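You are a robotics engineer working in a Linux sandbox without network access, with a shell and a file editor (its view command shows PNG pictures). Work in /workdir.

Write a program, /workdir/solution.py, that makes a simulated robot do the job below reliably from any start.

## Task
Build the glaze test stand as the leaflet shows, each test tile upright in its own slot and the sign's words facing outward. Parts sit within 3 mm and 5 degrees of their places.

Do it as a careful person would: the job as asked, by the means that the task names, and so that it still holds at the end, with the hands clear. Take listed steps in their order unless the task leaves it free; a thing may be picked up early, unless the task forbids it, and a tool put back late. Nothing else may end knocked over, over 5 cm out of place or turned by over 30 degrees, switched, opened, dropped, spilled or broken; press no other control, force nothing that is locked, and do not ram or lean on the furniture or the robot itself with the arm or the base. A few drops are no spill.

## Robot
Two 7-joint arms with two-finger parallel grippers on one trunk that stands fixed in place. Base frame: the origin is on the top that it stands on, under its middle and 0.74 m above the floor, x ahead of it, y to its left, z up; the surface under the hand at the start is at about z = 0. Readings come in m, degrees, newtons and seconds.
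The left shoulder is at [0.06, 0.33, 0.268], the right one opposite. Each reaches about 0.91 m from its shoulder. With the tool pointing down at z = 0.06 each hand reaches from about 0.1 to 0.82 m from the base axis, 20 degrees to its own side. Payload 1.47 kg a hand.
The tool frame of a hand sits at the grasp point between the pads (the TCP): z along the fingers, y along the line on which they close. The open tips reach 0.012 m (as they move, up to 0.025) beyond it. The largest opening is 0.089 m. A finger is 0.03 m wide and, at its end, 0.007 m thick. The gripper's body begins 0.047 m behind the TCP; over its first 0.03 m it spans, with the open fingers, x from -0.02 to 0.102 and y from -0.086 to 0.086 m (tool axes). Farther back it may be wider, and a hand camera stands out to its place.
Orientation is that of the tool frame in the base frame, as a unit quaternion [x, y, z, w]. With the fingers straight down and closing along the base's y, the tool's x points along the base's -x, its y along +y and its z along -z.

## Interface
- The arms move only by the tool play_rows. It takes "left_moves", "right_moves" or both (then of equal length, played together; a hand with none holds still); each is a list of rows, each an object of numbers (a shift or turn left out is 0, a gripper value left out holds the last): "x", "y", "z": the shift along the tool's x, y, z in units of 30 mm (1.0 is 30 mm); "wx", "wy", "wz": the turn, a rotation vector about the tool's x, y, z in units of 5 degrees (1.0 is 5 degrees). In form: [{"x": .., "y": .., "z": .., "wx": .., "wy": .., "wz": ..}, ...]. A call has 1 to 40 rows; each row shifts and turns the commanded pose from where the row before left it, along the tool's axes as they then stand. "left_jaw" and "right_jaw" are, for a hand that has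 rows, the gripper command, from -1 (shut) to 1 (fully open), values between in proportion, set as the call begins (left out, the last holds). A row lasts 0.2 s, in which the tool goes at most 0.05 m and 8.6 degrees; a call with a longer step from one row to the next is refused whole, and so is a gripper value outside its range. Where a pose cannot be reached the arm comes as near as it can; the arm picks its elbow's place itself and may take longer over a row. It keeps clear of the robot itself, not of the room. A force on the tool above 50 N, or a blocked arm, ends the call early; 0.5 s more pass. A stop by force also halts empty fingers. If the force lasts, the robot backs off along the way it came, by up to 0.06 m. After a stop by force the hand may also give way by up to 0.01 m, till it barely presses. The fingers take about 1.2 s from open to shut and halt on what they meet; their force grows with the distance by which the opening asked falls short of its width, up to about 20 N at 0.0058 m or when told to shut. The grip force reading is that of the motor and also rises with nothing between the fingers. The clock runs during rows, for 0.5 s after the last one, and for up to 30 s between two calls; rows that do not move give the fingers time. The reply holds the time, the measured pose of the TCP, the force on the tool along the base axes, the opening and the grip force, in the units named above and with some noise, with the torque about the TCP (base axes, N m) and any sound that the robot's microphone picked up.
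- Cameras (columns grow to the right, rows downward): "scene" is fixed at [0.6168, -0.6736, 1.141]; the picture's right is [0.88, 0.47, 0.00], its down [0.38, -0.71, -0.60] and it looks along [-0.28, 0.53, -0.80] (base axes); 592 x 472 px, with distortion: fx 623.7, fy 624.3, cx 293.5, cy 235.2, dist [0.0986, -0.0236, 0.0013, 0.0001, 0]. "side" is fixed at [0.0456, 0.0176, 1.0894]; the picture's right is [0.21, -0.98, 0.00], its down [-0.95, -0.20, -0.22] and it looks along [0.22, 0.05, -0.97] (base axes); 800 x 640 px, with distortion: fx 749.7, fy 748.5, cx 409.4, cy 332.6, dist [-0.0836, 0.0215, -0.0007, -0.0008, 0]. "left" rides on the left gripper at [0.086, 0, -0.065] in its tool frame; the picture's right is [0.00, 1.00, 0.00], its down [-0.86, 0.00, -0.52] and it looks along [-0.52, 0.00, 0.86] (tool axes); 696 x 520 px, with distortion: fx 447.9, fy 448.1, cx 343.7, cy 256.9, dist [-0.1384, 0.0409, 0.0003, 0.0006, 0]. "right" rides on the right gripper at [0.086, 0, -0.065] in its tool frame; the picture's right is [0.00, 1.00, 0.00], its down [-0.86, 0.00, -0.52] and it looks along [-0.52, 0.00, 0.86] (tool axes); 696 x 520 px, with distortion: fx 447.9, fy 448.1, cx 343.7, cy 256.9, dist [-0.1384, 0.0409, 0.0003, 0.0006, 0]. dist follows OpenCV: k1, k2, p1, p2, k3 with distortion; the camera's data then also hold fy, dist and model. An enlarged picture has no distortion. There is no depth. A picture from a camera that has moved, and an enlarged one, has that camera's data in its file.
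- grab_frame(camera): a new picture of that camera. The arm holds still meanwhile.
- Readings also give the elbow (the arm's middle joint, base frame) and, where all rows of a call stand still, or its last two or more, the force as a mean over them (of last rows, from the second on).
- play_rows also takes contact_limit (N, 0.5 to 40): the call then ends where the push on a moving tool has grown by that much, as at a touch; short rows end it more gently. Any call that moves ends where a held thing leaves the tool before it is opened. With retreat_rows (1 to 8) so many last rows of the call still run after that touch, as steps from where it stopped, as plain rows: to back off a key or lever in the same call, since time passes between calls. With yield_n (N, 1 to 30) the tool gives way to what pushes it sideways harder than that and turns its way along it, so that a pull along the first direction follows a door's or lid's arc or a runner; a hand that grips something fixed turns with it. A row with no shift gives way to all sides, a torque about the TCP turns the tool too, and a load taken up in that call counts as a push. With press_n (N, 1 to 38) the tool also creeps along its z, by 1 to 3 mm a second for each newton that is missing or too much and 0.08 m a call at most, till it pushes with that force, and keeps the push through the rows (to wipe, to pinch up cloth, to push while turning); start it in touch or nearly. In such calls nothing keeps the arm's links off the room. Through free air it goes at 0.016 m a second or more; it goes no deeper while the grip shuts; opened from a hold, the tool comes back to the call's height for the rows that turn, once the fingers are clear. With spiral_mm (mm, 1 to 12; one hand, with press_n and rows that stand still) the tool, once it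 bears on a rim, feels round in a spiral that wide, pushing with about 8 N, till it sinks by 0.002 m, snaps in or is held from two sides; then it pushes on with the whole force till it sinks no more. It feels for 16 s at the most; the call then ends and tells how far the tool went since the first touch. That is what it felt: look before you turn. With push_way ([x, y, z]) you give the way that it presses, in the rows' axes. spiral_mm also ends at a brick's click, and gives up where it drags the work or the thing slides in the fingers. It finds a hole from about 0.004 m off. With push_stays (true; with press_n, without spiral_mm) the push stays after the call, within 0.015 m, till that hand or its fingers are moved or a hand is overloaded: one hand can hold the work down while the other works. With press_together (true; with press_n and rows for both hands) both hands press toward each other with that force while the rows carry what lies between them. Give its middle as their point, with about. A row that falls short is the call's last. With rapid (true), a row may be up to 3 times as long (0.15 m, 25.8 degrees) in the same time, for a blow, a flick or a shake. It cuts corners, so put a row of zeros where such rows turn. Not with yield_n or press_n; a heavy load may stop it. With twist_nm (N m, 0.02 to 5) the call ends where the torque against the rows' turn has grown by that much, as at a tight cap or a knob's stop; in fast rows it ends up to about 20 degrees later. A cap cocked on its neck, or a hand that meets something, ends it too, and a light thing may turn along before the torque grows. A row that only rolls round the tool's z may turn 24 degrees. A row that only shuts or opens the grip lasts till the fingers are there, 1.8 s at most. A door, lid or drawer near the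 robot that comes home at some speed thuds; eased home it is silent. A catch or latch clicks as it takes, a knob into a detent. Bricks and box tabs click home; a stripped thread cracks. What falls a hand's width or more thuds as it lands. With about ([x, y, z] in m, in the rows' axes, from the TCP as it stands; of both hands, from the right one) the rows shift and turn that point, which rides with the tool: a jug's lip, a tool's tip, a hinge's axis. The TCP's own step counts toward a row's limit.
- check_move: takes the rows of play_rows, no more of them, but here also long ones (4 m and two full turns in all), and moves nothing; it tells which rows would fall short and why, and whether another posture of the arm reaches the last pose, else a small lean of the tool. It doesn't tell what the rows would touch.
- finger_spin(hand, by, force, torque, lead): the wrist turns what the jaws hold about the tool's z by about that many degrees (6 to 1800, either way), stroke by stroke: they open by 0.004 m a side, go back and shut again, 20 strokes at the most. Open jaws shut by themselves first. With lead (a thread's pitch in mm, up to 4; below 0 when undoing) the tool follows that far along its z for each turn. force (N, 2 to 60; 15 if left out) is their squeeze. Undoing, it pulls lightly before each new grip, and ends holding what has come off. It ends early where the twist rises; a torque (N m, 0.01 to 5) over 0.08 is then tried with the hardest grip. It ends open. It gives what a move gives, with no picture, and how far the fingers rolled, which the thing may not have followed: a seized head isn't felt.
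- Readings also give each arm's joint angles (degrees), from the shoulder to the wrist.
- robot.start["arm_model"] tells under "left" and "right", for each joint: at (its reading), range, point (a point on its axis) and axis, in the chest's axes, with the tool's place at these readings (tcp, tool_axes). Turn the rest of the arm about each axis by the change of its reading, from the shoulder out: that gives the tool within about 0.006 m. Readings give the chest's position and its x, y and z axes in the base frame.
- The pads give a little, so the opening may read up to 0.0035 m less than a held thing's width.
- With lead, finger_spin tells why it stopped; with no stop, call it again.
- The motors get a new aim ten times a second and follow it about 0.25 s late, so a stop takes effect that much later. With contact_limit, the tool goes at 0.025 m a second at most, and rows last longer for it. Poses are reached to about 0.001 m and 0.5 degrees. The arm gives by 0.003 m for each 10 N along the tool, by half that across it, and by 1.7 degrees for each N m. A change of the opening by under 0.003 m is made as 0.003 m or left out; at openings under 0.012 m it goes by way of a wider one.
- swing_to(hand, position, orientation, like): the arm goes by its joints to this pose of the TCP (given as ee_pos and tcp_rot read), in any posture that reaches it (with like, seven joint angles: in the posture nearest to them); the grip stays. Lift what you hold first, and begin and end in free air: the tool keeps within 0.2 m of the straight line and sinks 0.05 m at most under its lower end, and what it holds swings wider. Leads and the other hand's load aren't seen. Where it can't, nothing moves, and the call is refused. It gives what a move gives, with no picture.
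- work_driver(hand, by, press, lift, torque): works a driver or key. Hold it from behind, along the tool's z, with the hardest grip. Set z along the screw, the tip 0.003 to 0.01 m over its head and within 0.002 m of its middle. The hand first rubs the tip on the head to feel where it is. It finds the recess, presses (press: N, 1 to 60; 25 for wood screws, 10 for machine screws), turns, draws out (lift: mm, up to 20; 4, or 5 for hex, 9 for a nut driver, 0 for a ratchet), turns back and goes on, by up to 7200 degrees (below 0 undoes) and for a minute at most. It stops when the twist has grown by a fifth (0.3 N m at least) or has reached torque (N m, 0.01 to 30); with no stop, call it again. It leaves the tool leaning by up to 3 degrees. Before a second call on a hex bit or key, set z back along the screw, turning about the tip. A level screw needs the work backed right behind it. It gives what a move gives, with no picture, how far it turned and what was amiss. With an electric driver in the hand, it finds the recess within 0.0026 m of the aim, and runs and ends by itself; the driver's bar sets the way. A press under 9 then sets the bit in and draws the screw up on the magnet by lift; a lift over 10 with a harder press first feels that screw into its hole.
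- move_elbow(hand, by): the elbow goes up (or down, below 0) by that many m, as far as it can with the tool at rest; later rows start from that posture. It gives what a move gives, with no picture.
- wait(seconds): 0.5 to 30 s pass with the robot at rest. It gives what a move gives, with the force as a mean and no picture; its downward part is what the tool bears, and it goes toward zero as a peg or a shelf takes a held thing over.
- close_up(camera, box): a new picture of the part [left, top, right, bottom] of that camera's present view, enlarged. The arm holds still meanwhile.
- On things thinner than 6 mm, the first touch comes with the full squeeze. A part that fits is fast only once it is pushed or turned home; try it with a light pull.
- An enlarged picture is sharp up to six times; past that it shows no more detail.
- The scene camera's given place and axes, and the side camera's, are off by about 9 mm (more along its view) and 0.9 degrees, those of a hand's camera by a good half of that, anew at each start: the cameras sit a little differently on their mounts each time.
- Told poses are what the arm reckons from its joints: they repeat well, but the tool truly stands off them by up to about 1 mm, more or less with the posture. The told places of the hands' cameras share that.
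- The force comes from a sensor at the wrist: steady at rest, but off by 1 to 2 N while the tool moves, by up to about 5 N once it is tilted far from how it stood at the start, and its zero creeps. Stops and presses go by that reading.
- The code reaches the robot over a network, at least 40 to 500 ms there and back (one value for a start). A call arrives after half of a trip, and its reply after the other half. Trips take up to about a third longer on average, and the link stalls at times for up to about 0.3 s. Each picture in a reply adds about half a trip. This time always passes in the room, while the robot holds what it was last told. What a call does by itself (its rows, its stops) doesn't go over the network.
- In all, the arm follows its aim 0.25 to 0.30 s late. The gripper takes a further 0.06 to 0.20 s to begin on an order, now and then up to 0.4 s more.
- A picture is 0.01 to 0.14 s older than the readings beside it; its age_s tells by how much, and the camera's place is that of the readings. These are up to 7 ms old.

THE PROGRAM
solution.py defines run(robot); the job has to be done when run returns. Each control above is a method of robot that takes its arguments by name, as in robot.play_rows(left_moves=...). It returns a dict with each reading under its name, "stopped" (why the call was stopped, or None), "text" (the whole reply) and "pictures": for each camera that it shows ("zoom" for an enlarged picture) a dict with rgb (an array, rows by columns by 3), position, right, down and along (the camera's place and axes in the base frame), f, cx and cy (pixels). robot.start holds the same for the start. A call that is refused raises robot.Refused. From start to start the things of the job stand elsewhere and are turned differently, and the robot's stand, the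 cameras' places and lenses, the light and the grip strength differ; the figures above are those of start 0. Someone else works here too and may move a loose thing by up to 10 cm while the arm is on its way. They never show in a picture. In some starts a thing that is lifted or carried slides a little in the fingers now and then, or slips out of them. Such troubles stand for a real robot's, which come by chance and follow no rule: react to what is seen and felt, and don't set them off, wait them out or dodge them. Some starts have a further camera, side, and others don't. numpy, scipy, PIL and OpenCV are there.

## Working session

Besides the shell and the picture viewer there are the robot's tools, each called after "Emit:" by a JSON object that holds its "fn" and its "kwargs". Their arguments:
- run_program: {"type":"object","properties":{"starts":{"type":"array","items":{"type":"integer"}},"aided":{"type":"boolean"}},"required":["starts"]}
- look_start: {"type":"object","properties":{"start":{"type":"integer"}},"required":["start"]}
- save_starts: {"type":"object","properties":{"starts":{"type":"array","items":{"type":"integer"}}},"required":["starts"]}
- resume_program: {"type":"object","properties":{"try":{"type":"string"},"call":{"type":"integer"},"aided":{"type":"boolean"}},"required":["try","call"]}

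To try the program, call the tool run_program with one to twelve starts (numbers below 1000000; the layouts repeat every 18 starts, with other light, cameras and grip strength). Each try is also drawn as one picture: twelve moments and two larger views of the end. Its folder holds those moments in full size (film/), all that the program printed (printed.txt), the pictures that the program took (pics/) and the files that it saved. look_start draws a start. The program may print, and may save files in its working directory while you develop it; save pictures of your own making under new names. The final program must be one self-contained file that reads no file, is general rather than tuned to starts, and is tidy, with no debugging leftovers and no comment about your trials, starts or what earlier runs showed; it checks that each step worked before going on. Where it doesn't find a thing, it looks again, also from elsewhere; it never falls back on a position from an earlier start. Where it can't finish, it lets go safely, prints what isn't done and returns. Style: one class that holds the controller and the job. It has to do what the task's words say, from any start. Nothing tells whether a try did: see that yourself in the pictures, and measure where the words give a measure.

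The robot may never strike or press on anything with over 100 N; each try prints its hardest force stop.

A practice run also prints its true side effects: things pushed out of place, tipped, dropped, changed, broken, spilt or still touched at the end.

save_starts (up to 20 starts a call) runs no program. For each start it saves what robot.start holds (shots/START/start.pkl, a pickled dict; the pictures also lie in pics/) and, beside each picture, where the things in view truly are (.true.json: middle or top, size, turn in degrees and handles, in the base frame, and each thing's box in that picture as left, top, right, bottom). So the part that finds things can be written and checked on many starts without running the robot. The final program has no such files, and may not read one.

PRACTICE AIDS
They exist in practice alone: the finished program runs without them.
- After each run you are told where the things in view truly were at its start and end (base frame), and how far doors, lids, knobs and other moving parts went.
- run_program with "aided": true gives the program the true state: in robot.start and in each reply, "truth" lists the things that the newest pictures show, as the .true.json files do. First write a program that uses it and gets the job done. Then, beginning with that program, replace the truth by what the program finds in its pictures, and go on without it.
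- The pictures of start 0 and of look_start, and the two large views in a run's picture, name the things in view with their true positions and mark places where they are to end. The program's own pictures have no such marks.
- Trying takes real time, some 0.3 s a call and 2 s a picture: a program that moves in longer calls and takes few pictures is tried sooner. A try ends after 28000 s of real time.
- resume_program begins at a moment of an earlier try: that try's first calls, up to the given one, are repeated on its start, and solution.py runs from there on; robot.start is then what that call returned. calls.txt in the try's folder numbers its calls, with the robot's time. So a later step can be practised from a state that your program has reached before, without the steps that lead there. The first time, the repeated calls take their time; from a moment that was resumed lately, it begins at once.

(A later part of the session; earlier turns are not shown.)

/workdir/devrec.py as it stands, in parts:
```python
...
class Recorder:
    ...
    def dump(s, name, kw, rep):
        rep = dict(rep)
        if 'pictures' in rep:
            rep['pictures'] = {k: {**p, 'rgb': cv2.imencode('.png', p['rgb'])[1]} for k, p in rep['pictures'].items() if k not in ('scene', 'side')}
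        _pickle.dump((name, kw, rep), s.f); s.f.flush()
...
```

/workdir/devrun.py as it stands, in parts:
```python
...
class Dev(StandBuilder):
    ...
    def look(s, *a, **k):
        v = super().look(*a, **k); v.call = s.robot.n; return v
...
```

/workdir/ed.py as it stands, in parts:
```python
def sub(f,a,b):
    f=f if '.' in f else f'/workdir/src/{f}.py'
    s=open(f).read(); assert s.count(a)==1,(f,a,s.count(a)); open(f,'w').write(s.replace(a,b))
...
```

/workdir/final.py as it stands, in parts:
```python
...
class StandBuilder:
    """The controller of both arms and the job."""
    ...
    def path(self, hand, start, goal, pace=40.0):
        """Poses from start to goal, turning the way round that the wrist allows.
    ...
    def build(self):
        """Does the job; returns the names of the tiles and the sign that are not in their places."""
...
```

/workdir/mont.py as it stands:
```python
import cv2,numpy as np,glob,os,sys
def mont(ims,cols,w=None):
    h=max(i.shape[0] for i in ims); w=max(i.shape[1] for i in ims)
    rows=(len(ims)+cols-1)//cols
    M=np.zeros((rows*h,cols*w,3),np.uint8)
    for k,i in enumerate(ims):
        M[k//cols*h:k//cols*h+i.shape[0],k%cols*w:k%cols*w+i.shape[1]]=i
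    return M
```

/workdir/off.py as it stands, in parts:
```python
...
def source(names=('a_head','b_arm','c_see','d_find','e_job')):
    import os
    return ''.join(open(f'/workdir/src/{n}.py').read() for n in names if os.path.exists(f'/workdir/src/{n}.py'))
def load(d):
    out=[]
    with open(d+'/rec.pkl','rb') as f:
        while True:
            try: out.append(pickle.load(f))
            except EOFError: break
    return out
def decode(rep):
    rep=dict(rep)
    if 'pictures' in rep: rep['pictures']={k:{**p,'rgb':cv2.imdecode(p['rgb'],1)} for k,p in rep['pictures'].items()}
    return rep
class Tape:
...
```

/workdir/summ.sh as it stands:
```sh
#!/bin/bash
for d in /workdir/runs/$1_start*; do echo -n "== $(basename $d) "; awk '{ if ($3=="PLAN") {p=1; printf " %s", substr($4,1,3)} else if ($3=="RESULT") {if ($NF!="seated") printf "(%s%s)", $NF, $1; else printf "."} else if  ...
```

```bash
cd /workdir; cat devtools.py devrec.py devrun.py off.py t_rail.py show.py ed.py t_plan.py
```

```text
def overlay(b,view,parts,scale=1,gamma=.6,im=None,col=(0,255,0)):
    if im is None:
        im=(255*(view.image[...,::-1].clip(0,255)/255)**gamma).astype('u1')
        im=cv2.resize(im,None,fx=scale,fy=scale,interpolation=cv2.INTER_CUBIC)
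    P,_=b.visible_edges(view,parts,900)
    for q in (project(view,P)+.5)*scale-.5:
        cv2.circle(im,(int(q[0]*16),int(q[1]*16)),10,col,-1,cv2.LINE_AA,4)
    return im

import pickle as _pickle, time as _time, traceback as _tb
np.set_printoptions(suppress=True, precision=2, linewidth=200)
class Recorder:
    def __init__(s, robot):
        s.r = robot; s.start = robot.start; s.Refused = robot.Refused; s.f = open('rec.pkl', 'wb'); s.n = 0
        s.dump('start', {}, robot.start)
    def dump(s, name, kw, rep):
        rep = dict(rep)
        if 'pictures' in rep:
            rep['pictures'] = {k: {**p, 'rgb': cv2.imencode('.png', p['rgb'])[1]} for k, p in rep['pictures'].items() if k not in ('scene', 'side')}
        _pickle.dump((name, kw, rep), s.f); s.f.flush()
    def __getattr__(s, name):
        def call(**kw):
            s.n += 1
            try: rep = getattr(s.r, name)(**kw)
            except s.Refused as e:
                s.dump(name, kw, {'refused': str(e)}); print('REFUSED', name, str(e)[:200]); raise
            s.dump(name, kw, rep); return rep
        return call
DROPS = {}
class Dev(StandBuilder):
    quiet = 0; armed = None
    def __init__(s, robot):
        s.lf = open('log.txt', 'w')
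        super().__init__(robot)
        s.dice = np.random.default_rng(int(abs(robot.start['left_ee_pos'][0] * 1e4 + robot.start['pictures']['left']['rgb'].sum())) + DROPS.get('seed', 0))
    def log(s, *a):
        print(f'[{s.robot.n} {s.reply["time_s"]:.0f}s]', *a, file=s.lf, flush=True)
    def draw(s, views, parts):
        for v in views:
            v.over = overlay(s, v, parts, im=getattr(v, 'over', None), col=[(0, 255, 0), (255, 0, 255), (255, 255, 0)][getattr(v, 'nfit', 0) % 3]); v.nfit = getattr(v, 'nfit', 0) + 1
            cv2.imwrite(f'o{v.call:03d}_fit.jpg', v.over)
    def look(s, *a, **k):
        v = super().look(*a, **k); v.call = s.robot.n; return v
    def fit(s, views, parts, spread, base=None):
        before = parts[0].pose
        r = super().fit(views, parts, spread, base)
        if not s.quiet and parts[0].kind != 'fingers':
            s.log('   fit', parts[0].kind, len(parts), '%.2f %.0f' % (r.share, r.score), between(before, parts[0].pose)); s.draw(views, parts)
        return r
    def best_fit(s, views, part, poses, spread, base=None):
        before = part.pose
        s.quiet += 1; r = super().best_fit(views, part, poses, spread, base); s.quiet -= 1
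        s.log('   best', part.kind, len(poses), '%.2f %.0f' % (r.share, r.score), between(before, part.pose)); s.draw(views, [part])
        return r
    def find(s, view, part, places):
        s.quiet += 1; r = super().find(view, part, places); s.quiet -= 1
        s.log('find', part.name, r, part.pose[:3, 3], '%.1f' % heading(part.pose)); return r
    def level_camera(s, hand):
        m = s.mount[hand]; super().level_camera(hand)
        s.log('mount', hand, between(CAMERA_MOUNT, m), between(CAMERA_MOUNT, s.mount[hand]), s.plinth.pose[:3, 3])
    def play(s, hand, poses, opening=None, **o):
        part = s.held(hand)
        if part is not None and s.armed is not None and len(poses) > 1:
            if s.armed < len(poses):
                k, s.armed = s.armed, None
                if k and not super().play(hand, poses[:k], opening, **o): return False
                s.log('  INJECT', part.name, (s.tool(hand) @ part.grip)[:3, 3])
                part.hand = None; part.pose = s.tool(hand) @ part.grip
                super().play(hand, poses[k:k + 2] + [poses[k:k + 2][-1]], part.width + 9)
                super().play(hand, [raised(s.aim[hand], 10), raised(s.aim[hand], 20), raised(s.aim[hand], 40)], part.width + 9)
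                part.known, part.fallen = False, True
                return False
            s.armed -= len(poses)
        r = super().play(hand, poses, opening, **o)
        if not r: s.log('  STOP', hand, (s.reply['stopped'] or '')[:14], between(poses[-1], s.tool(hand)), s.reply[hand + '_force'], o.get('contact_limit'), '' if s.reply['stopped'] else s.joints(hand))
        return r
    def set_jaw(s, hand, opening):
        super().set_jaw(hand, opening); s.log('  jaw', opening, '%.1f' % s.opening(hand), s.reply[hand + '_force'], s.joints(hand))
    def plan(s, part, seats, failed):
        t = _time.process_time(); p = super().plan(part, seats, failed)
        s.log('PLAN' if part.hand is None else 'HELD', part.name, p and (p.act.func.__name__, getattr(getattr(p, 'holder', None), 'kind', ''), p.hold.hand, p.hold.width, p.hold.pose[:3, 3], round(slant(part.pose @ p.hold.pose)), round(float(p.hold.room), 1), round(float(p.merit), 2)), '%.1fs' % (_time.process_time() - t))
        return p
    def measure(s, part, holder, seat, wide):
        r = super().measure(part, holder, seat, wide)
        s.log('  measure', r, between(holder.pose @ seat, part.pose)); return r
    def place(s, part, holder, seat):
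        j = part.jams; super().place(part, holder, seat)
        s.log('RESULT', part.name, 'seated' if part.on is holder else 'jam' if part.jams > j else 'held' if part.hand else 'loose')
    def hand_over(s, part, taker, pose):
        super().hand_over(part, taker, pose); s.armed = None; s.log('HANDED', part.name, part.hand == taker.hand, taker.width, taker.pose[:3, 3])
    def show(s, part):
        super().show(part); s.log('SHOWN', part.name, part.read)
    def lay_down(s, part):
        super().lay_down(part); s.log('LAID', part.name, part.pose[:3, 3])
    def search(s, part):
        s.dump(f'search{s.robot.n:03d}.pkl'); t = _time.process_time()
        r = super().search(part); s.log('SEARCH', part.name, r, s.middle(part), 'up', part.pose[2, :3], 'read', part.read, '%.0fs' % (_time.process_time() - t)); return r
    def lost_load(s, hand):
        r = super().lost_load(hand)
        if r: s.log('  LOST', s.tool(hand)[:3, 3], s.reply['text'][:200].replace('\n', ' ')); print('LOST at call', s.robot.n)
        return r
    def dump(s, name):
        _pickle.dump({k: v for k, v in vars(s).items() if k not in ('robot', 'lf', 'reply', 'lens')}, open(name, 'wb'))
    def transfer(s, part, holder, seat):
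        s.dump(f'state{s.robot.n:03d}.pkl')
        s.armed = int(s.dice.integers(*DROPS.get('rows', (5, 30)))) if s.dice.random() < DROPS.get(part.kind, 0) else None
        r = super().transfer(part, holder, seat); s.log('DONE' if r else 'GAVEUP', part.name); return r

def run(robot):
    b = Dev(Recorder(robot))
    try: b.build(); print('finished')
    except RuntimeError as e: print('Not done:', e)
import pickle,time,glob,json,sys,numpy as np,cv2
from mont import mont
np.set_printoptions(suppress=True,precision=2,linewidth=200)
def source(names=('a_head','b_arm','c_see','d_find','e_job')):
    import os
    return ''.join(open(f'/workdir/src/{n}.py').read() for n in names if os.path.exists(f'/workdir/src/{n}.py'))
def load(d):
    out=[]
    with open(d+'/rec.pkl','rb') as f:
        while True:
            try: out.append(pickle.load(f))
            except EOFError: break
    return out
def decode(rep):
    rep=dict(rep)
    if 'pictures' in rep: rep['pictures']={k:{**p,'rgb':cv2.imdecode(p['rgb'],1)} for k,p in rep['pictures'].items()}
    return rep
class Tape:
    class Refused(Exception): pass
    def __init__(s,d): s.L=load(d); s.start=decode(s.L[0][2]); s.pics=[k for k,l in enumerate(s.L) if l[0]=='close_up']; s.queue=[]
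    def close_up(s,camera,box): return decode(s.L[s.queue.pop(0)][2])
    def at(s,b,*ks):
        s.queue=list(ks); b.reply=[l[2] for l in s.L[:ks[0]] if 'left_ee_pos' in l[2]][-1]
def truth(start):
    T={}
    for f in glob.glob(f'/workdir/shots/{start%18}/pics/*.true.json'):
        for t in json.load(open(f))['things']: T[(t['name'],tuple(t['centre']))]=t
    return list(T.values())
from off import *
exec(source()); exec(open('devtools.py').read())
def state(d,k):
    t=Tape('runs/'+d); b=StandBuilder(t)
    f=max(f for f in glob.glob(f'runs/{d}/state*.pkl') if int(f[-7:-4])<=k)
    vars(b).update(pickle.load(open(f,'rb'))); return t,b
def prof(v,P,a,bb,way,R=2.5,n=25):
    pts=apply(P,np.linspace(a,bb,n)); eye=v.pose[:3,3]
    w=P[:3,:3]@np.array(way,float); o=np.arange(-R,R,.02)
    pr=sample(v.image,project(v,pts[:,None]+o[:,None]*w)).mean(0)
    pr=cv2.GaussianBlur(pr,(1,0),0,sigmaY=3)
    g=np.linalg.norm(np.gradient(pr,axis=0),axis=1)
    k=[i for i in range(3,len(o)-3) if g[i]>g[i-1] and g[i]>=g[i+1] and g[i]>.35*g.max()]
    return ' '.join('%.2f(%.0f)'%(o[i],g[i]*10) for i in k)
if __name__=='__main__':
  for d,k in(('015_start8',167),('015_start8',163),('015_start4',288)):
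    t,b=state(d,k); t.at(b,k); v=b.look('right')
    rails=[p for p in b.parts if p.kind=='rail']; r=rails[2 if d[-1]=='8' else 0]
    print(d,k,r.pose[:3,3],heading(r.pose),v.pose[:3,3],v.f)
    P=r.pose
    print(' y ends',[(y,prof(v,P,(-3,y,18),(3,y,18),(0,1,0),4)) for y in(-75.6,-40.4,-17.6,17.6,40.4,75.6)])
    s=np.sign(apply(inverse(P),v.pose[:3,3])[0])
    print(' x',[(x,z,prof(v,P,(x,y0,z),(x,y0+8,z),(1,0,0))) for x,z,y0 in((14*s,0,25),(14*s,18,25),(4.6*s,18,-4),(-14*s,18,28))])
import sys,cv2,glob
from mont import mont
d=sys.argv[1]; sc=float(sys.argv[2]); cols=int(sys.argv[3]); ims=[]
from off import *
L=None
def raw(k):
    global L
    L=L or load('runs/'+d); return decode(L[k][2])['pictures']['zoom']['rgb'][...,::-1].copy()
for k in sys.argv[4:]:
    f=glob.glob(f"runs/{d}/o{int(k):03d}_*.jpg")[0] if k.isdigit() else f"runs/{d}/{k}"
    im=cv2.resize(raw(int(k[1:])) if k[0]=='r' and k[1:].isdigit() else cv2.imread(f),None,fx=sc,fy=sc,interpolation=cv2.INTER_AREA); cv2.putText(im,k,(4,16),0,.55,(0,0,255),2); ims.append(im)
cv2.imwrite('v/a.png',mont(ims,cols))
def sub(f,a,b):
    f=f if '.' in f else f'/workdir/src/{f}.py'
    s=open(f).read(); assert s.count(a)==1,(f,a,s.count(a)); open(f,'w').write(s.replace(a,b))
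def cut(f,a,z,b):
    f=f if '.' in f else f'/workdir/src/{f}.py'
    s=open(f).read(); i=s.index(a); j=s.index(z,i+1) if z else len(s); open(f,'w').write(s[:i]+b+s[j:])
from off import *
exec(source())
PY={0:20,2:70,3:-130,4:20,5:20,6:120,7:-30,8:20,9:-30}
def world(s,rng=None):
    class R: start=pickle.load(open(f'shots/{s}/start.pkl','rb'))
    b=StandBuilder(R); T=truth(s); N={}
    for t in T: N.setdefault(t['name'],[]).append(t)
    def P(t,z=0): return frame(t['centre'][0]*1000,t['centre'][1]*1000,z,t['yaw']+90)
    b.leaflet=b.add('leaflet','leaflet'); b.leaflet.pose=P(N['leaflet'][0])@frame(-96.5) if 'leaflet' in N else frame(500,0)
    b.plinth=b.add('plinth','plinth'); b.block=b.add('block','block'); b.setter=b.add('setter','setter')
    b.setter.pose=P(N['red test tile'][0]) if s<2 else None
    tiles=[t for t in T if 'tile' in t['name'] and 'setter' not in t['name']]
    c=np.mean([t['centre'] for t in tiles],0)*1000; b.setter.pose=frame(c[0],c[1],0,tiles[0]['yaw']+90)
    b.block.pose=P(N['title sign'][0])@frame(71)
    b.plinth.pose=P(N['slate plinth'][0]) if 'slate plinth' in N else frame(320,PY.get(s,(b.block.pose[1,3]-100+b.setter.pose[1,3]+110)/2))
    for h,seats in((b.block,BLOCK_SEATS),(b.setter,SETTER_SEATS)):
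        for k,seat in seats: b.add(k,k,h,seat)
    for t in tiles:
        p=min((p for p in b.parts if p.kind=='tile'),key=lambda p:np.linalg.norm(p.pose[:3,3]-1000*np.array(t['centre']))); p.name=t['name'].replace(' test','')
    for t in N['slotted rail']: b.add('rail','rail').pose=P(t)
    for p in b.parts: p.known=True
    return b
def sequence(b):
    sides,rails=([p for p in b.parts if p.kind==k] for k in('side','rail')); named={p.name:p for p in b.parts}
    for p,s in zip(sides+rails,SIDE_SEATS+RAIL_SEATS): yield p,b.plinth,s
    for rail,row in list(zip(rails,ROWS))[::-1]:
        turn=0 if (inverse(b.plinth.pose)@rail.pose)[0,0]>0 else 180
        for g,s in zip(row,TILE_SEATS): yield named[g+' tile'],rail,frame(yaw=turn)@s
    yield named['sign'],b.plinth,SIGN_SEAT
if __name__=='__main__':
    for s in map(int,sys.argv[1:]):
        b=world(s); o=[]; t0=time.time()
        for p,h,seat in sequence(b):
            seats=[(h,seat@frame(yaw=t)) for t in ((0,180) if p.kind in('rail','tile') else (0,))]
            for k in range(3):
                pl=b.plan(p,seats,[])
                if pl is None: o.append(p.name[:4]+':NONE'); break
                name=pl.act.func.__name__; H=pl.hold
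                d='%s:%s%.0f/%.1f/%.1f/w%d/y%.0f'%(p.name[:4],H.hand[0],slant(H.pose),H.room,pl.merit,H.width,H.pose[1,3])
                if name!='place': o.append(name+'!'+d); break
                p.on,p.pose=pl.holder,pl.holder.pose@pl.seat
                if pl.holder is h:
                    if pl.merit<2.3 or (p.kind=='rail' and abs(H.pose[1,3])>21): o.append(d)
                    break
                o.append('via-'+d)
            if p.on is not h: p.on,p.pose=h,h.pose@seat
        print(s,'%.0fs'%(time.time()-t0),*o,flush=True)
```

```bash
cd /workdir; ./summ.sh 018; ./summ.sh 016; ls runs/018_start2 | head -30; du -sh runs; df -h /workdir | tail -1
```

```text
== 018_start11  sid. sid. rai. rai. rai. pur. pin. bla. gre. whi. blu. red. ora. yel. sig(jam[315)<short[321><short[323>(jam[323)<short[329>(jam[331)<short[333>(held[333)(jam[340)<LOST[344>(loose[344)<SEAR> sig(jam[375). sig. | finished
== 018_start13  sid. sid. rai. rai. rai. pur. pin. bla. gre. whi. blu. red. ora. yel. sig<LOST[321><short[321>(loose[321)<SEAR> sig<LAID[349><SEAR> sig(jam[378)(jam[390). | finished
== 018_start14  sid. sid. rai. rai. rai. pur. pin. bla. gre. whi. blu. red. ora. yel. sig. | finished
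== 018_start2  sid. sid. rai. rai. rai. pur. pin. bla. gre(held[200)(held[205)<LAID[211><SEAR> gre(held[235)(held[240)<LAID[246><SEAR> gre(held[271)(held[276)<LAID[282><SEAR> gre(held[305)(held[310)<LAID[316><SEAR> gre gre gre gre<GAVEUP[357> whi(held[370)(held[375)<LAID[380><SEAR-NO[432><GAVEUP[432> blu(held[445)(held[450)<LAID[456><SEAR> blu<SEAR> blu<SEAR> blu<SEAR> blu<GAVEUP[554> red(jam[571)(jam[579)(jam[587)(jam[595)(jam[603)(jam[612)(jam[619)(jam[629)(jam[639). ora(jam[665)(jam[673)(jam[681)(jam[691)(jam[701)(jam[708)(jam[718)(jam[726)(jam[734)(jam[744)(jam[752)(jam[760)(jam[772)(jam[780)(jam[790)(jam[800)(jam[808)(jam[820)(jam[828)(jam[836)(jam[846)(jam[854)(jam[862)<LAID[867><GAVEUP[867> yel. sig<short[890> sig<short[891> sig<short[892> sig<short[893> sig<short[894> sig<short[895> sig<short[896> sig<short[897> sig<short[898> sig<short[899> sig<short[900> sig<short[901> sig<short[902> sig<short[903> sig<short[904> sig<short[905> sig<short[906> sig<short[907> sig<short[908> sig<short[909> sig<short[910> sig<short[911> sig<short[912> sig<short[913><GAVEUP[913> | Not done: not in place: green tile, white tile, blue tile, orange tile, sign
== 018_start3  sid. sid. rai. rai<short[102>(held[102)(held[104)<HAND>. rai. pur. pin. bla<short[195> bla<short[198> bla(jam[214). gre. whi(held[256)(held[261)<LAID[267><SEAR> whi(held[306)(held[311)<LAID[317><SEAR> whi. blu(held[376)(held[381)<LAID[387><SEAR> blu(held[426)(held[431)<LAID[437><SEAR> blu(held[479)(held[484)<LAID[490><SEAR> blu(held[514)(held[519)<LAID[525><SEAR> blu(held[564)(held[569)<LAID[575><GAVEUP[575> red. ora. yel. sig.<short[654> | Not done: not in place: blue tile
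== 018_start4  sid. sid. rai. rai. rai. pur. pin. bla. gre. whi. blu. red(held[269)(held[274)<LAID[280><SEAR> red red red<SEAR> red(held[338)(held[343)<LAID[349><SEAR> red(held[390)(held[395)<LAID[401><SEAR> red(held[427)(held[432)<LAID[438><SEAR><GAVEUP[452> ora(held[465)(held[470)<LAID[476><SEAR> ora<SEAR> ora(held[542)(held[547)<LAID[553><SEAR> ora(held[591)(held[597)(held[601)(jam[611)(jam[623)(jam[635)(jam[645)(loose[660)<SEAR> ora<GAVEUP[674> yel. sig. | Not done: not in place: red tile, orange tile
== 018_start6  sid. sid. rai. rai. rai. pur. pin. bla. gre(held[198)(held[203)<LAID[209><SEAR> gre(held[247)(held[252)<LAID[258><SEAR> gre(held[293)(held[298)<LAID[304><SEAR> gre(held[327)(held[332)<LAID[338><SEAR> gre(held[373)(held[378)<LAID[384><GAVEUP[384> whi(jam[405)(held[410)(held[415)<LAID[420><SEAR-NO[482><GAVEUP[482> blu(held[496)(held[501)<LAID[507><SEAR> blu<HAND>(loose[561)<SEAR> blu<HAND>(held[599)(held[604)<LAID[609><SEAR> blu<HAND>(jam[654)(jam[664)(held[669)(held[674)<LAID[680><SEAR> blu<GAVEUP[696> red. ora. yel. sig(loose[775)<SEAR> sig<SHOW-NO[799><SHOW-NO[803><SHOW-NO[807><SHOW-NO[811><SHOW-NO[815><SHOW-NO[819><SHOW-NO[823><SHOW-NO[827><SHOW-NO[831><SHOW-NO[835><SHOW-NO[839><SHOW-NO[843><SHOW-NO[847><SHOW>(jam[860). sig. | Not done: not in place: green tile, white tile, blue tile
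== 018_start8  sid. sid. rai. rai. rai<find rail><find rail> rai. pur. pin. bla. gre. whi(held[228)(held[233)<LAID[239><SEAR> whi(held[285)(held[290)(held[295)<LAID[301><SEAR> whi(held[344)(held[349)<LAID[355><SEAR> whi(held[401)(held[406)<LAID[412><SEAR> whi(held[456)(held[461)<LAID[467><GAVEUP[467> blu(held[481)(held[486)<LAID[491><SEAR-NO[553><GAVEUP[553> red. ora. yel. sig. | Not done: not in place: white tile, blue tile
== 016_start1  sid sid rai rai rai pur pin bla gre whi blu red ora yel sig | finished
== 016_start10  sid sid rai rai rai pur pin bla gre whi blu red ora yel sig | finished
== 016_start11  sid sid rai rai rai pur pin bla gre whi blu red ora yel sig | finished
== 016_start12  sid sid rai rai rai pur pin bla gre whi blu red ora yel sig | finished
== 016_start13  sid<LOST[44> | Not done: the side is not in its place
== 016_start14  sid sid rai rai rai pur pin bla gre whi blu red ora yel sig | finished
== 016_start15  sid sid rai rai rai pur pin bla gre whi blu red ora yel sig | finished
== 016_start16  sid sid rai rai rai pur pin bla gre whi blu red ora yel sig | finished
== 016_start17  sid sid rai rai rai pur pin bla gre whi blu red ora yel sig | finished
== 016_start2  sid sid rai rai rai pur pin bla gre whi blu red ora yel sig<LOST[281> | Not done: the sign is not in its place
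== 016_start3  sid sid rai rai<short[105> | Not done: the rail is not in its place
== 016_start6  sid sid rai rai rai pur pin bla gre whi blu red ora yel sig sig | finished
calls.txt
film
film.png
log.txt
o023_fit.jpg
o025_fit.jpg
o028_fit.jpg
o030_fit.jpg
o032_fit.jpg
o035_fit.jpg
o037_fit.jpg
o039_fit.jpg
o045_fit.jpg
o047_fit.jpg
o049_fit.jpg
o053_fit.jpg
o055_fit.jpg
o057_fit.jpg
o063_fit.jpg
o065_fit.jpg
o067_fit.jpg
o069_fit.jpg
o071_fit.jpg
o075_fit.jpg
o077_fit.jpg
o079_fit.jpg
o085_fit.jpg
o087_fit.jpg
o089_fit.jpg
o091_fit.jpg
4.2G	runs
/dev/vda        252G  5.9G   76G   8% /
```

```bash
cd /workdir; awk '{n=substr($1,2)+0; if (n>=186 && n<=212) print}' runs/018_start2/log.txt | cut -c1-170; python3 show.py 018_start2 0.6 3 197 199 200 202 204 205 2>&1 | tail -1
```

```text
[188 397s]    fit plinth 8 0.58 64 [ 0.35  0.75  0.    0.    0.   -0.35]
[188 397s]    fit tile 1 0.88 29 [ 1.98  1.09  0.32  0.87 -1.49  0.79]
[188 397s] RESULT black tile seated
[188 397s] DONE black tile
[188 397s] PLAN green tile ('place', 'rail', 'right', 34, array([ 9.12,  0.  , 61.2 ]), 22, 3.0, 1.91) 0.3s
[190 404s]    fit setter 7 0.86 121 [ 0.04 -0.42  0.    0.    0.   -0.02]
[190 404s]    fit tile 1 0.88 25 [ 0.05 -0.    0.    0.    0.   -0.28]
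[192 407s]    fit setter 7 0.76 54 [ 0.13 -0.18  0.    0.    0.    0.1 ]
[192 407s]    fit tile 1 0.88 30 [-0.2   0.01  0.    0.    0.    0.14]
[194 412s]   jaw 0 33.8 [-0.3, 0.2, 0.2] [-11.8 -39.3  47.  170.1  36.4  68.   -6.5]
[195 414s] HELD green tile ('place', 'rail', 'right', 34, array([10.18, -0.  , 61.9 ]), 22, 3.0, 2.35) 0.0s
[198 418s]    best tile 1 0.94 29 [ 0.9  -0.13  0.1  -0.14 -0.67 -0.03]
[198 418s]    best tile 9 0.94 29 [ 0.61 -0.01 -0.41  0.02 -2.87  0.03]
[198 418s]    fit plinth 9 0.63 65 [-0.37 -1.49  0.    0.    0.    0.64]
[198 418s]    fit rail 1 0.83 12 [-0.18 -0.73  0.    0.    0.   -0.49]
[198 418s]   measure True [  1.62 -11.7   50.99  -0.05  -3.56  -0.03]
[200 422s]    best tile 1 0.00 -inf [ 0. -0.  0.  0.  0. -0.]
[200 422s]    best tile 9 0.00 -inf [-29.24  -0.03  14.97   0.    40.     0.08]
[200 422s]   measure False [ 0.01 -0.2  15.03 -0.3   0.07 -0.44]
[200 422s] RESULT green tile held
[200 422s] HELD green tile ('place', 'rail', 'right', 34, array([12.5 ,  0.01, 61.55]), 25, 3.0, 2.59) 0.0s
[203 425s]    best tile 1 0.96 28 [-0.04  0.   -0.03 -0.03  0.09 -0.01]
[203 425s]    best tile 9 0.95 29 [ 0.04 -0.01 -0.05 -0.03 -0.32 -0.05]
[203 425s]    fit plinth 9 0.64 62 [-0.28  0.23  0.    0.    0.   -0.08]
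[203 425s]    fit rail 1 0.51 2 [ 0.1  -0.08  0.    0.    0.   -0.07]
[203 425s]   measure True [ -0.47 -11.86  51.76   0.14  -0.06   0.18]
[205 429s]    best tile 1 0.00 -inf [ 0. -0.  0.  0. -0.  0.]
[205 429s]    best tile 9 0.00 -inf [-29.23  -0.08  15.11  -0.04  40.     0.13]
[205 429s]   measure False [ 0.    0.16 15.14  0.13 -0.07  0.16]
[205 429s] RESULT green tile held
[209 440s]   STOP right stopped in row [-1.79 -0.51 -2.94  0.06  0.1  -0.04] [-0.5, 0.1, 0.2] 4 
[210 441s]   jaw 41 40.7 [-0.5, 0.1, -0.2] [-38.4  10.   62.3 143.8  22.3  42.8  51.3]
[211 443s] LAID green tile [ 346.25 -110.37   -0.59]
IndexError: list index out of range
```

```bash
cd /workdir; python3 show.py 018_start2 0.7 3 188 198 r200 203 r205 r192 2>&1 | tail -1
```

```text
(no output)
```

View /workdir/v/a.png

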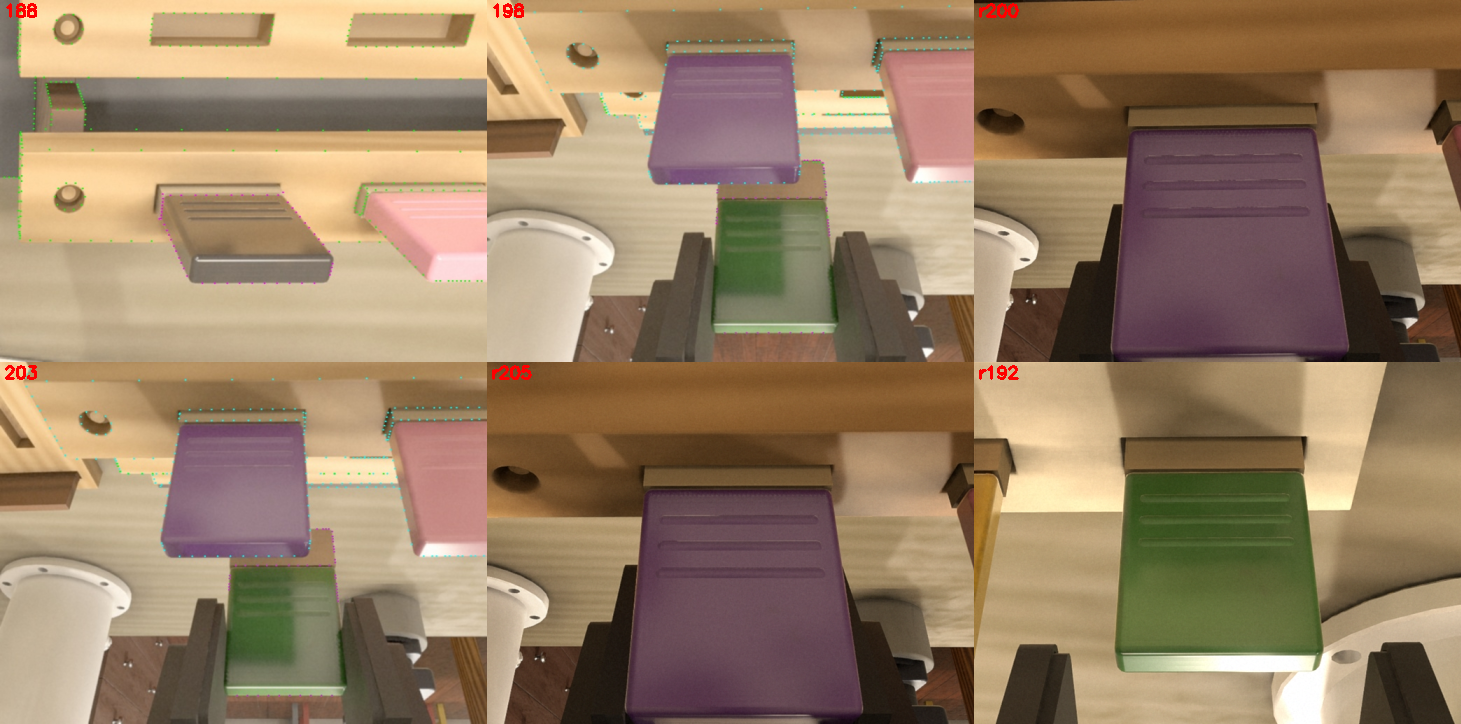

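```bash
cd /workdir; awk '{n=substr($1,2)+0; if (n>=298 && n<=345) print}' runs/018_start11/log.txt | cut -c1-150; python3 show.py 018_start11 0.55 4 304 309 311 313 315 318 320 323 2>&1 | tail -1
```

```text
[298 638s]    fit plinth 14 0.50 35 [0.31 0.49 0.   0.   0.   0.07]
[298 638s]    fit tile 1 0.94 32 [-1.21  0.15  0.7   0.75  1.18 -0.42]
[298 638s] RESULT yellow tile seated
[298 638s] DONE yellow tile
[298 638s] PLAN sign ('place', 'plinth', 'right', 6, array([  0.  , -29.  ,  45.64]), 0, 3.0, 2.5) 0.2s
[300 642s]    fit block 2 0.78 72 [-1.32  0.8   0.    0.    0.    0.02]
[300 642s]    fit sign 1 0.77 16 [-0.27 -0.39  0.    0.    0.    0.41]
[302 645s]    fit block 2 0.84 69 [-0.08  0.3   0.    0.    0.    0.07]
[302 645s]    fit sign 1 0.83 22 [ 0.06  0.4   0.    0.    0.   -0.04]
[304 650s]   jaw 0 6.0 [0.3, -0.2, 0.2] [ 44.6  33.8  30.4 106.5 -22.8  46.1  -5.2]
[305 652s] HELD sign ('place', 'plinth', 'right', 6, array([  0.  , -27.61,  46.3 ]), 0, 3.0, 3.0) 0.0s
[308 655s]    best sign 1 0.87 24 [-0.12  0.95  0.6   0.62 -0.01 -0.02]
[308 655s]    best sign 9 0.87 24 [-0.01  0.05  0.1   0.05 -0.02 -0.03]
[308 655s]    fit plinth 15 0.49 54 [ 0.11 -0.17  0.    0.    0.   -0.28]
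[308 655s]    fit plinth 1 0.89 13 [-3.01  0.03  0.    0.    0.   -0.  ]
[308 655s]   measure True [-9.96  0.51 52.58  0.43  0.01  0.12]
[310 659s]    best sign 1 0.89 25 [-0.04 -0.03 -0.02 -0.05  0.    0.  ]
[310 659s]    fit plinth 1 0.79 6 [0.11 0.24 0.   0.   0.   0.  ]
[310 659s]   measure True [ 0.26  0.79 13.5   0.05 -0.28  0.13]
[312 662s]    best sign 1 0.91 26 [ 0.06  0.01 -0.05  0.06 -0.12  0.05]
[312 662s]    fit plinth 1 0.87 8 [ 0.1  -0.11  0.    0.    0.    0.03]
[312 662s]   measure True [-0.56 -0.15 14.7   0.06  0.2   0.12]
[314 667s]    best sign 9 0.70 25 [-0.01  6.26 10.39 17.65 -0.05 -0.02]
[315 670s] RESULT sign jam
[315 670s] HELD sign ('place', 'block', 'right', 6, array([  0.27, -21.9 ,  44.34]), 1, 3.0, 2.65) 0.9s
[318 677s]    best sign 1 0.55 14 [ 0.49  1.58  0.72  1.56 -0.22  0.03]
[318 677s]    best sign 9 0.87 23 [  0.14 -13.64 -11.76 -27.87   0.     0.04]
[318 677s]    fit block 1 0.92 42 [ 0.06 -0.53  0.    0.    0.   -0.01]
[318 677s]    fit block 1 0.92 42 [ 0. -0.  0.  0.  0. -0.]
[318 677s]   measure True [-11.87 -13.28  37.52 -26.71  -0.11  -0.24]
[320 681s]    best sign 1 0.90 25 [ 0.08 -0.03 -0.2  -0.08 -0.12 -0.01]
[320 681s]    fit block 1 0.93 42 [-0.33  0.05  0.    0.    0.    0.03]
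[320 681s]   measure True [ 0.32  0.1  11.98  0.43 -0.18  0.26]
[321 686s]   STOP right  [ 0.83  1.29 -4.49 -0.04 -0.4   0.14] [-1.2, -2.1, 6.2] 8 [  29.1   49.8   41.1   85.1  -27.3   61.2 -107.3]
[322 686s]    best sign 9 0.78 25 [ 0.08  3.88  2.6  12.82 -0.1   0.05]
[323 688s]   STOP right  [-0.52 -0.16  3.43  0.09  0.22  0.15] [-0.3, 0.0, 0.0] None [  28.6   48.1   42.1   84.6  -26.1   63.5 -107.9]
[323 688s] RESULT sign jam
[323 688s] HELD sign ('place', 'block', 'right', 6, array([ -0.22, -27.25,  50.33]), 8, 3.0, 3.0) 1.1s
[326 695s]    best sign 1 0.79 24 [-0.23 -0.13 -0.05 -0.34  0.11  0.01]
[326 695s]    best sign 9 0.90 25 [-0.01 -3.22 -0.96 -3.4   0.06  0.06]
[326 695s]    fit block 1 0.89 60 [0.31 0.39 0.   0.   0.   0.03]
[326 695s]    fit block 1 0.89 60 [0. 0. 0. 0. 0. 0.]
[326 695s]   measure True [-12.81  -4.72  48.37  -3.58  -0.12   0.33]
[328 699s]    best sign 1 0.85 19 [-0.42  0.08  0.28  0.02  0.09  0.03]
[328 699s]    fit block 1 0.86 45 [ 0.06 -0.02  0.    0.    0.    0.06]
[328 699s]   measure True [-0.25  0.23 11.81  0.14  0.2  -0.09]
[329 703s]   STOP right  [ 0.6  -0.09 -3.76  0.19  0.35  0.22] [0.1, -1.2, 3.7] 8 [ 47.6  33.1  27.2 105.2 -19.3  47.4  -7.2]
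[330 703s]    best sign 9 0.77 18 [ 0.01  1.29  2.18  2.78 -0.01 -0.1 ]
[331 706s] RESULT sign jam
[331 706s] HELD sign ('place', 'block', 'right', 6, array([  0.21, -26.22,  48.53]), 1, 3.0, 3.0) 1.4s
[333 710s]   STOP right  [ 1.28  0.2   3.22  0.06 -0.71  0.24] [-0.1, -0.1, -0.1] None [ 49.2  30.6  28.6 100.4 -17.8  58.2  -6.7]
[333 710s] RESULT sign held
[333 710s] HELD sign ('place', 'block', 'right', 6, array([  0.21, -26.22,  48.53]), 1, 3.0, 3.0) 1.3s
[335 713s]    best sign 1 0.84 27 [ 0.4  -0.06 -0.42  0.13 -0.03  0.  ]
[335 713s]    best sign 9 0.85 28 [ 0.02 -0.12 -0.29 -0.04  0.02  0.05]
[335 713s]    fit block 1 0.86 54 [-0.08 -0.01  0.    0.    0.   -0.06]
[335 713s]    fit block 1 0.86 54 [-0.  0.  0.  0.  0.  0.]
[335 713s]   measure True [-12.17  -0.63  48.62   0.19   0.06   0.39]
[337 717s]    best sign 1 0.78 24 [-0.03 -0.11 -0.1  -0.07 -0.02 -0.02]
[337 717s]    fit block 1 0.86 45 [0.09 0.05 0.   0.   0.   0.02]
[337 717s]   measure True [-0.47 -0.4  12.13  0.12  0.03 -0.12]
[339 722s]    best sign 9 0.69 24 [-0.45  6.39  8.57 18.55  0.09 -0.09]
[340 724s] RESULT sign jam
[340 724s] HELD sign ('place', 'block', 'right', 6, array([  0.25, -17.65,  48.94]), 4, 3.0, 2.65) 1.3s
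[343 731s]    best sign 1 0.58 16 [ 0.17 -0.5  -0.52 -0.35 -0.03  0.03]
[343 731s]    best sign 9 0.80 29 [  0.44  -8.28  -6.56 -16.94  -0.06   0.01]
[343 731s]    fit block 1 0.92 41 [-0.38 -0.34  0.    0.    0.   -0.15]
[343 731s]    fit block 1 0.92 41 [-0. -0.  0.  0.  0. -0.]
[343 731s]   measure True [-11.05  -9.17  42.84 -17.37  -0.18  -0.08]
[344 733s]   LOST [343.2 202.2 100.1] time_s: 733.3 left_ee_pos: [0.2212, 0.6895, 0.4018] left_tcp_rot: [0.985, 0.172, 0.0, 0.0] left_force: [-0.2, -0
[344 733s]   STOP right stopped in row [ -2.24   0.65 -31.21   0.15  -0.11  -0.1 ] [-0.1, 0.1, 0.3] 4 
[344 733s] RESULT sign loose
IndexError: list index out of range
```

```bash
cd /workdir; awk '{n=substr($1,2)+0; if (n>=308 && n<=405) print}' runs/018_start13/log.txt | grep -v "fit block\|fit plinth 1[0-9]" | cut -c1-150
```

```text
[308 644s]    fit sign 1 0.83 14 [-0.11  0.01  0.    0.    0.    0.05]
[310 646s]    fit sign 1 0.78 14 [-0.12 -0.83  0.    0.    0.   -0.3 ]
[312 651s]   jaw 0 5.9 [-0.4, 0.1, 0.3] [ -6.3 -19.4  27.  169.   17.4  29.6 -85.8]
[313 653s] HELD sign ('place', 'plinth', 'left', 6, array([-0.  , 28.24, 45.6 ]), 0, 3.0, 3.0) 0.0s
[316 658s]    best sign 1 0.83 18 [ 0.12  0.43 -0.62  0.45  0.    0.05]
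[316 658s]    best sign 9 0.83 18 [-0.    0.01 -0.06  0.02  0.    0.01]
[316 658s]    fit plinth 1 0.72 5 [-2.38 -0.91  0.    0.    0.    0.45]
[316 658s]   measure True [-9.43  3.13 50.83  0.43  0.25 -0.26]
[318 662s]    best sign 1 0.85 19 [-0.16 -0.45  0.56 -0.35 -0.01 -0.05]
[318 662s]    fit plinth 1 0.85 7 [ 0.12 -0.1   0.    0.    0.    0.02]
[318 662s]   measure True [-0.84  0.06 14.79 -0.2  -0.16 -0.34]
[320 665s]    best sign 1 0.88 21 [-0.02 -0.54  0.75 -0.91 -0.    0.01]
[320 665s]    fit plinth 1 0.81 6 [-0.15 -0.23  0.    0.    0.    0.03]
[320 665s]   measure True [ 0.43 -0.86 14.87 -1.09 -0.12  0.12]
[321 667s]   LOST [252.7  48.2  67.5] time_s: 667.0 left_ee_pos: [0.2527, 0.0482, 0.0675] left_tcp_rot: [-0.707, 0.707, 0.005, 0.004] left_force: [-0.
[321 667s]   STOP left  [-0.27 -0.28 -1.12 -0.08  0.23 -0.09] [-0.4, 1.1, 3.4] 4 [-10.4 -15.   69.4 153.1  24.1  35.5 -51.8]
[321 667s] RESULT sign loose
[322 668s]   STOP left stopped in row [-0.35  0.49  3.91  0.08 -0.08 -0.  ] [-0.5, 0.5, 0.2] None 
[331 700s]    best sign 20 0.65 36 [-119.37   39.19   18.8   103.27   19.31   -7.21]
[337 732s]    best sign 2 0.75 32 [ -0.1   -1.18  34.63 179.18   0.08  -1.2 ]
[337 732s]    fit sign 1 0.73 31 [ 0.09  0.   -0.   -0.    0.   -0.02]
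[337 732s] SEARCH sign True [252.13  20.35  36.  ] up [ 0. -0. -1.] read True 19s
[337 732s] PLAN sign ('lay_down', '', 'left', 6, array([  0.  , -29.  ,  -9.64]), 0, 3.0, 3.0) 2.2s
[339 741s]    fit sign 1 0.72 17 [ 0.16  0.42 -0.   -0.    0.    0.02]
[339 741s]    fit sign 1 0.72 17 [-0.  0. -0. -0.  0.  0.]
[341 744s]    fit sign 1 0.71 15 [-0.5   0.01 -0.   -0.    0.    0.05]
[341 744s]    fit sign 1 0.71 15 [-0.   -0.   -0.   -0.    0.    0.01]
[343 750s]   jaw 0 5.9 [-0.4, 0.3, 0.1] [-35.5 -22.9  98.3 143.   36.6  39.9 -56.1]
[344 752s] HELD sign ('lay_down', '', 'left', 6, array([  0.  , -28.88,  -9.9 ]), 0, 3.0, 3.0) 1.5s
[347 761s]   STOP left stopped in row [ 0.08  0.3  -3.   -0.23 -0.05 -0.11] [-0.5, -0.2, 0.8] 4 
[348 763s]   jaw 13 12.9 [-0.5, 0.4, 0.2] [-38.3 -40.9 109.8 125.4  52.2  52.   38.9]
[349 765s] LAID sign [ 151.22 -120.4    47.03]
[357 786s]    best sign 20 0.61 31 [-94.25 120.68 103.39 -75.22  65.9  -76.38]
[363 816s]    best sign 2 0.71 54 [ 0.36  0.17  0.62 -0.06 -0.74 -0.04]
[363 816s]    fit sign 1 0.68 49 [ 0.06 -0.06  0.   -0.   -0.    0.03]
[363 816s] SEARCH sign True [ 151.66 -118.84   18.  ] up [-0. -0.  1.] read True 20s
[363 816s] PLAN sign ('place', 'plinth', 'right', 6, array([  0.  , -29.  ,  45.64]), 0, 3.0, 3.0) 0.0s
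[365 821s]    fit sign 1 0.69 14 [ 0.09  0.23  0.   -0.   -0.    0.38]
[365 821s]    fit sign 1 0.69 14 [ 0.   -0.01 -0.    0.    0.   -0.01]
[367 824s]    fit sign 1 0.65 17 [-0.19 -0.11 -0.   -0.   -0.    0.1 ]
[367 824s]    fit sign 1 0.64 17 [-0. -0. -0. -0. -0.  0.]
[369 829s]   jaw 0 5.9 [0.5, 0.3, 0.3] [  38.3  -24.3   29.3  173.5   23.5   30.1 -135.9]
[370 831s] HELD sign ('place', 'plinth', 'right', 6, array([  0.  , -28.85,  46.3 ]), 0, 3.0, 3.0) 0.0s
[373 836s]    best sign 1 0.74 18 [-0.25  0.92  0.46  0.75  0.02  0.04]
[373 836s]    best sign 9 0.80 21 [-0.05  1.83  2.    1.94 -0.1   0.04]
[373 836s]    fit plinth 1 0.85 13 [-0.15  0.1   0.    0.    0.    0.07]
[373 836s]   measure True [-11.52   0.9   53.92   2.66   0.03   0.24]
[375 840s]    best sign 1 0.84 23 [ 0.05  0.25  0.28  0.19 -0.1   0.01]
[375 840s]    fit plinth 1 0.63 4 [0.17 0.25 0.   0.   0.   0.03]
[375 840s]   measure True [-0.38 -0.24 14.23  0.42 -0.1  -0.18]
[376 843s]   STOP right stopped in row [ -0.33   0.04 -12.57  -0.08   0.03  -0.01] [0.2, 0.3, 0.6] 8 
[378 846s] RESULT sign jam
[378 846s] HELD sign ('place', 'plinth', 'right', 6, array([  0.35, -29.58,  45.08]), 2, 3.0, 3.0) 0.0s
[381 848s]    best sign 1 0.78 20 [ 0.02  0.01 -0.01  0.01 -0.01 -0.03]
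[381 848s]    best sign 9 0.78 20 [-0.   -0.01 -0.01 -0.01 -0.   -0.01]
[381 848s]    fit plinth 1 0.87 15 [-0.12 -0.1   0.    0.    0.    0.07]
[381 848s]   measure True [-12.22  -0.89  50.95  -0.27  -0.22  -0.22]
[383 852s]    best sign 1 0.81 22 [-0.   -0.03 -0.05 -0.05 -0.05 -0.01]
[383 852s]    fit plinth 1 0.67 4 [0.45 0.11 0.   0.   0.   0.02]
[383 852s]   measure True [-0.43 -0.2  14.19 -0.02  0.12  0.29]
[385 855s]    best sign 1 0.89 25 [-0.05 -1.61  0.17 -2.01  0.05  0.09]
[385 855s]    fit plinth 1 0.76 5 [ 0.07 -0.09  0.    0.    0.    0.06]
[385 855s]   measure True [ 0.02 -2.13 13.56 -2.03  0.19 -0.16]
[387 857s]    best sign 1 0.83 22 [-0.02 -0.11  0.19 -0.15  0.02 -0.09]
[387 857s]    fit plinth 1 0.73 5 [-0.25  0.27  0.    0.    0.    0.02]
[387 857s]   measure True [ 0.58  0.22 14.65 -0.09  0.05 -0.15]
[388 860s]   STOP right stopped in row [ -0.12  -0.33 -13.6    0.11   0.12   0.01] [-0.6, -1.1, 2.1] 8 
[390 862s] RESULT sign jam
[390 862s] HELD sign ('place', 'plinth', 'right', 6, array([  0.41, -29.55,  43.67]), 1, 3.0, 3.0) 0.0s
[393 865s]    best sign 1 0.79 20 [ 0.03  0.04  0.48  0.22 -0.01 -0.08]
[393 865s]    best sign 9 0.79 21 [ 0.01  1.89 -0.33  2.46 -0.01  0.07]
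[393 865s]    fit plinth 1 0.88 15 [-0.3  -0.3   0.    0.    0.   -0.07]
[393 865s]   measure True [-12.52   1.75  50.66   2.54  -0.1    0.01]
[395 869s]    best sign 1 0.85 24 [-0.03  0.03 -0.   -0.04  0.01  0.05]
[395 869s]    fit plinth 1 0.70 4 [0.24 0.18 0.   0.   0.   0.05]
[395 869s]   measure True [ 0.27  0.67 14.71  0.09 -0.49  0.12]
[397 872s]    best sign 1 0.89 25 [ 0.04 -1.76 -0.15 -2.21 -0.03 -0.01]
[397 872s]    fit plinth 1 0.74 5 [ 0.08 -0.03  0.    0.    0.    0.06]
[397 872s]   measure True [-0.19 -1.5  13.39 -2.24  0.19  0.03]
[399 874s]    best sign 1 0.85 23 [-0.02 -0.02  0.13  0.04  0.01 -0.05]
[399 874s]    fit plinth 1 0.72 6 [-0.2   0.18  0.    0.    0.    0.01]
[399 874s]   measure True [-0.08 -0.21 14.2  -0.11  0.   -0.06]
[400 879s]   STOP right stopped in row [-1.08 -0.15 -3.68  0.05 -0.13  0.01] [0.4, -0.1, 1.1] 8 
[401 879s]    best sign 9 0.85 17 [0.05 1.9  0.86 3.5  0.   0.05]
[402 881s]   jaw 13 12.9 [0.6, 0.4, 0.3] [ -3.5   5.5  61.8 147.1 -10.2  32.  -23.1]
```

```bash
cd /workdir; mkdir -p old/src018; cp src/*.py devrec.py old/src018/
python3 - <<'E'
from ed import *
sub('devrec.py',"""        v = super().look(*a, **k); v.call = s.robot.n; return v
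""","""        v = super().look(*a, **k); v.call = s.robot.n
        why = [f.name for f in _tb.extract_stack()[:-1] if f.name not in ('look', 'views_of')][::-1][:4]
        with open('looks.pkl', 'ab') as f: _pickle.dump((v.call, a[0], why, s.parts, s.mount), f)
        return v
""")
E
cat > replay.py <<'E'
# replays a recorded run with the code of that run, to write looks.pkl
from off import *
import os
d=os.path.abspath('runs/'+sys.argv[1]); srcdir=sys.argv[2]
exec(''.join(open(f'{srcdir}/{n}.py').read() for n in ('a_head','b_arm','c_see','d_find','e_job')))
exec(open('devtools.py').read()); exec(open('devrec.py').read())
class Player:
    class Refused(Exception): pass
    def __init__(s): s.L=load(d); s.start=decode(s.L[0][2]); s.n=0
    def __getattr__(s,name):
        def call(**kw):
            s.n+=1; nm,_,rep=s.L[s.n]
            if nm!=name: raise SystemExit(f'diverged at {s.n}')
            if 'refused' in rep: raise s.Refused()
            return decode(rep)
        return call
Dev.draw=lambda *a:None; Dev.dump=lambda *a:None
os.makedirs(d+'/replay',exist_ok=True); os.chdir(d+'/replay')
if os.path.exists('looks.pkl'): os.remove('looks.pkl')
try: Dev(Player()).build(); print('finished')
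except RuntimeError as e: print(e)
finally: os.system('cp looks.pkl ..')
E
cat > lk.py <<'E'
from off import *
exec(source()); exec(open('/workdir/devtools.py').read())
import copy
class Run:
    def __init__(s,d):
        s.d=d; s.t=Tape('/workdir/runs/'+d); s.looks={}
        with open(f'/workdir/runs/{d}/looks.pkl','rb') as f:
            while True:
                try: l=pickle.load(f); s.looks[l[0]]=l
                except EOFError: break
    def at(s,k,*more):
        """builder with the state at look k, and the views k, more..."""
        b=StandBuilder(s.t); _,hand,why,parts,mount=copy.deepcopy(s.looks[k]); b.parts,b.mount=parts,mount
        for p in parts:
            if p.kind in('leaflet','plinth','block','setter'): setattr(b,p.kind,p)
        vs=[]
        for j in (*more,k):
            s.t.at(b,j); vs.append(b.look(s.looks[j][1])); vs[-1].call=j
        return b,(vs if more else vs[0])
E
export OMP_NUM_THREADS=1 OPENBLAS_NUM_THREADS=1
(for s in 11 14 2 4; do timeout 1500 python3 replay.py 018_start$s /workdir/old/src018 2>&1 | tail -1; done > /tmp/rp1.txt &
for s in 13 3 8 6; do timeout 1500 python3 replay.py 018_start$s /workdir/old/src018 2>&1 | tail -1; done > /tmp/rp2.txt & ) ; sleep 200; cat /tmp/rp1.txt /tmp/rp2.txt; wc -l runs/018_*/replay/log.txt
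```

```text
NameError: name 'Dev' is not defined
NameError: name 'Dev' is not defined
NameError: name 'Dev' is not defined
NameError: name 'Dev' is not defined
NameError: name 'Dev' is not defined
NameError: name 'Dev' is not defined
NameError: name 'Dev' is not defined
NameError: name 'Dev' is not definedTraceback (most recent call last):
  File "<stdin>", line 2, in <module>
  File "/workdir/ed.py", line 3, in sub
    s=open(f).read(); assert s.count(a)==1,(f,a,s.count(a)); open(f,'w').write(s.replace(a,b))
                             ^^^^^^^^^^^^^
AssertionError: ('devrec.py', '        v = super().look(*a, **k); v.call = s.robot.n; return v\n', 0)
wc: 'runs/018_*/replay/log.txt': No such file or directory
```

```bash
cd /workdir; cp devrun.py old/src018/; grep -n "^class\|^def\|^DROPS" devrec.py devrun.py
python3 - <<'E'
from ed import *
sub('devrun.py',"""        v = super().look(*a, **k); v.call = s.robot.n; return v
""","""        v = super().look(*a, **k); v.call = s.robot.n
        why = [f.name for f in _tb.extract_stack()[:-1] if f.name not in ('look', 'views_of')][::-1][:4]
        with open('looks.pkl', 'ab') as f: _pickle.dump((v.call, a[0], why, s.parts, s.mount), f)
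        return v
""")
sub('replay.py',"exec(open('devrec.py').read())","exec(open('devrec.py').read()); exec(open('devrun.py').read())")
E
export OMP_NUM_THREADS=1 OPENBLAS_NUM_THREADS=1
(for s in 11 14 2 4; do timeout 1500 python3 replay.py 018_start$s /workdir/old/src018 2>&1 | tail -1; done > /tmp/rp1.txt &
for s in 13 3 8 6; do timeout 1500 python3 replay.py 018_start$s /workdir/old/src018 2>&1 | tail -1; done > /tmp/rp2.txt & ) ; sleep 60; cat /tmp/rp1.txt /tmp/rp2.txt; wc -l runs/018_*/replay/log.txt
```

```text
devrec.py:4:class Recorder:
devrun.py:1:DROPS = {}
devrun.py:2:class Dev(StandBuilder):
devrun.py:81:def run(robot):
  373 runs/018_start11/replay/log.txt
  361 runs/018_start13/replay/log.txt
  734 total
```

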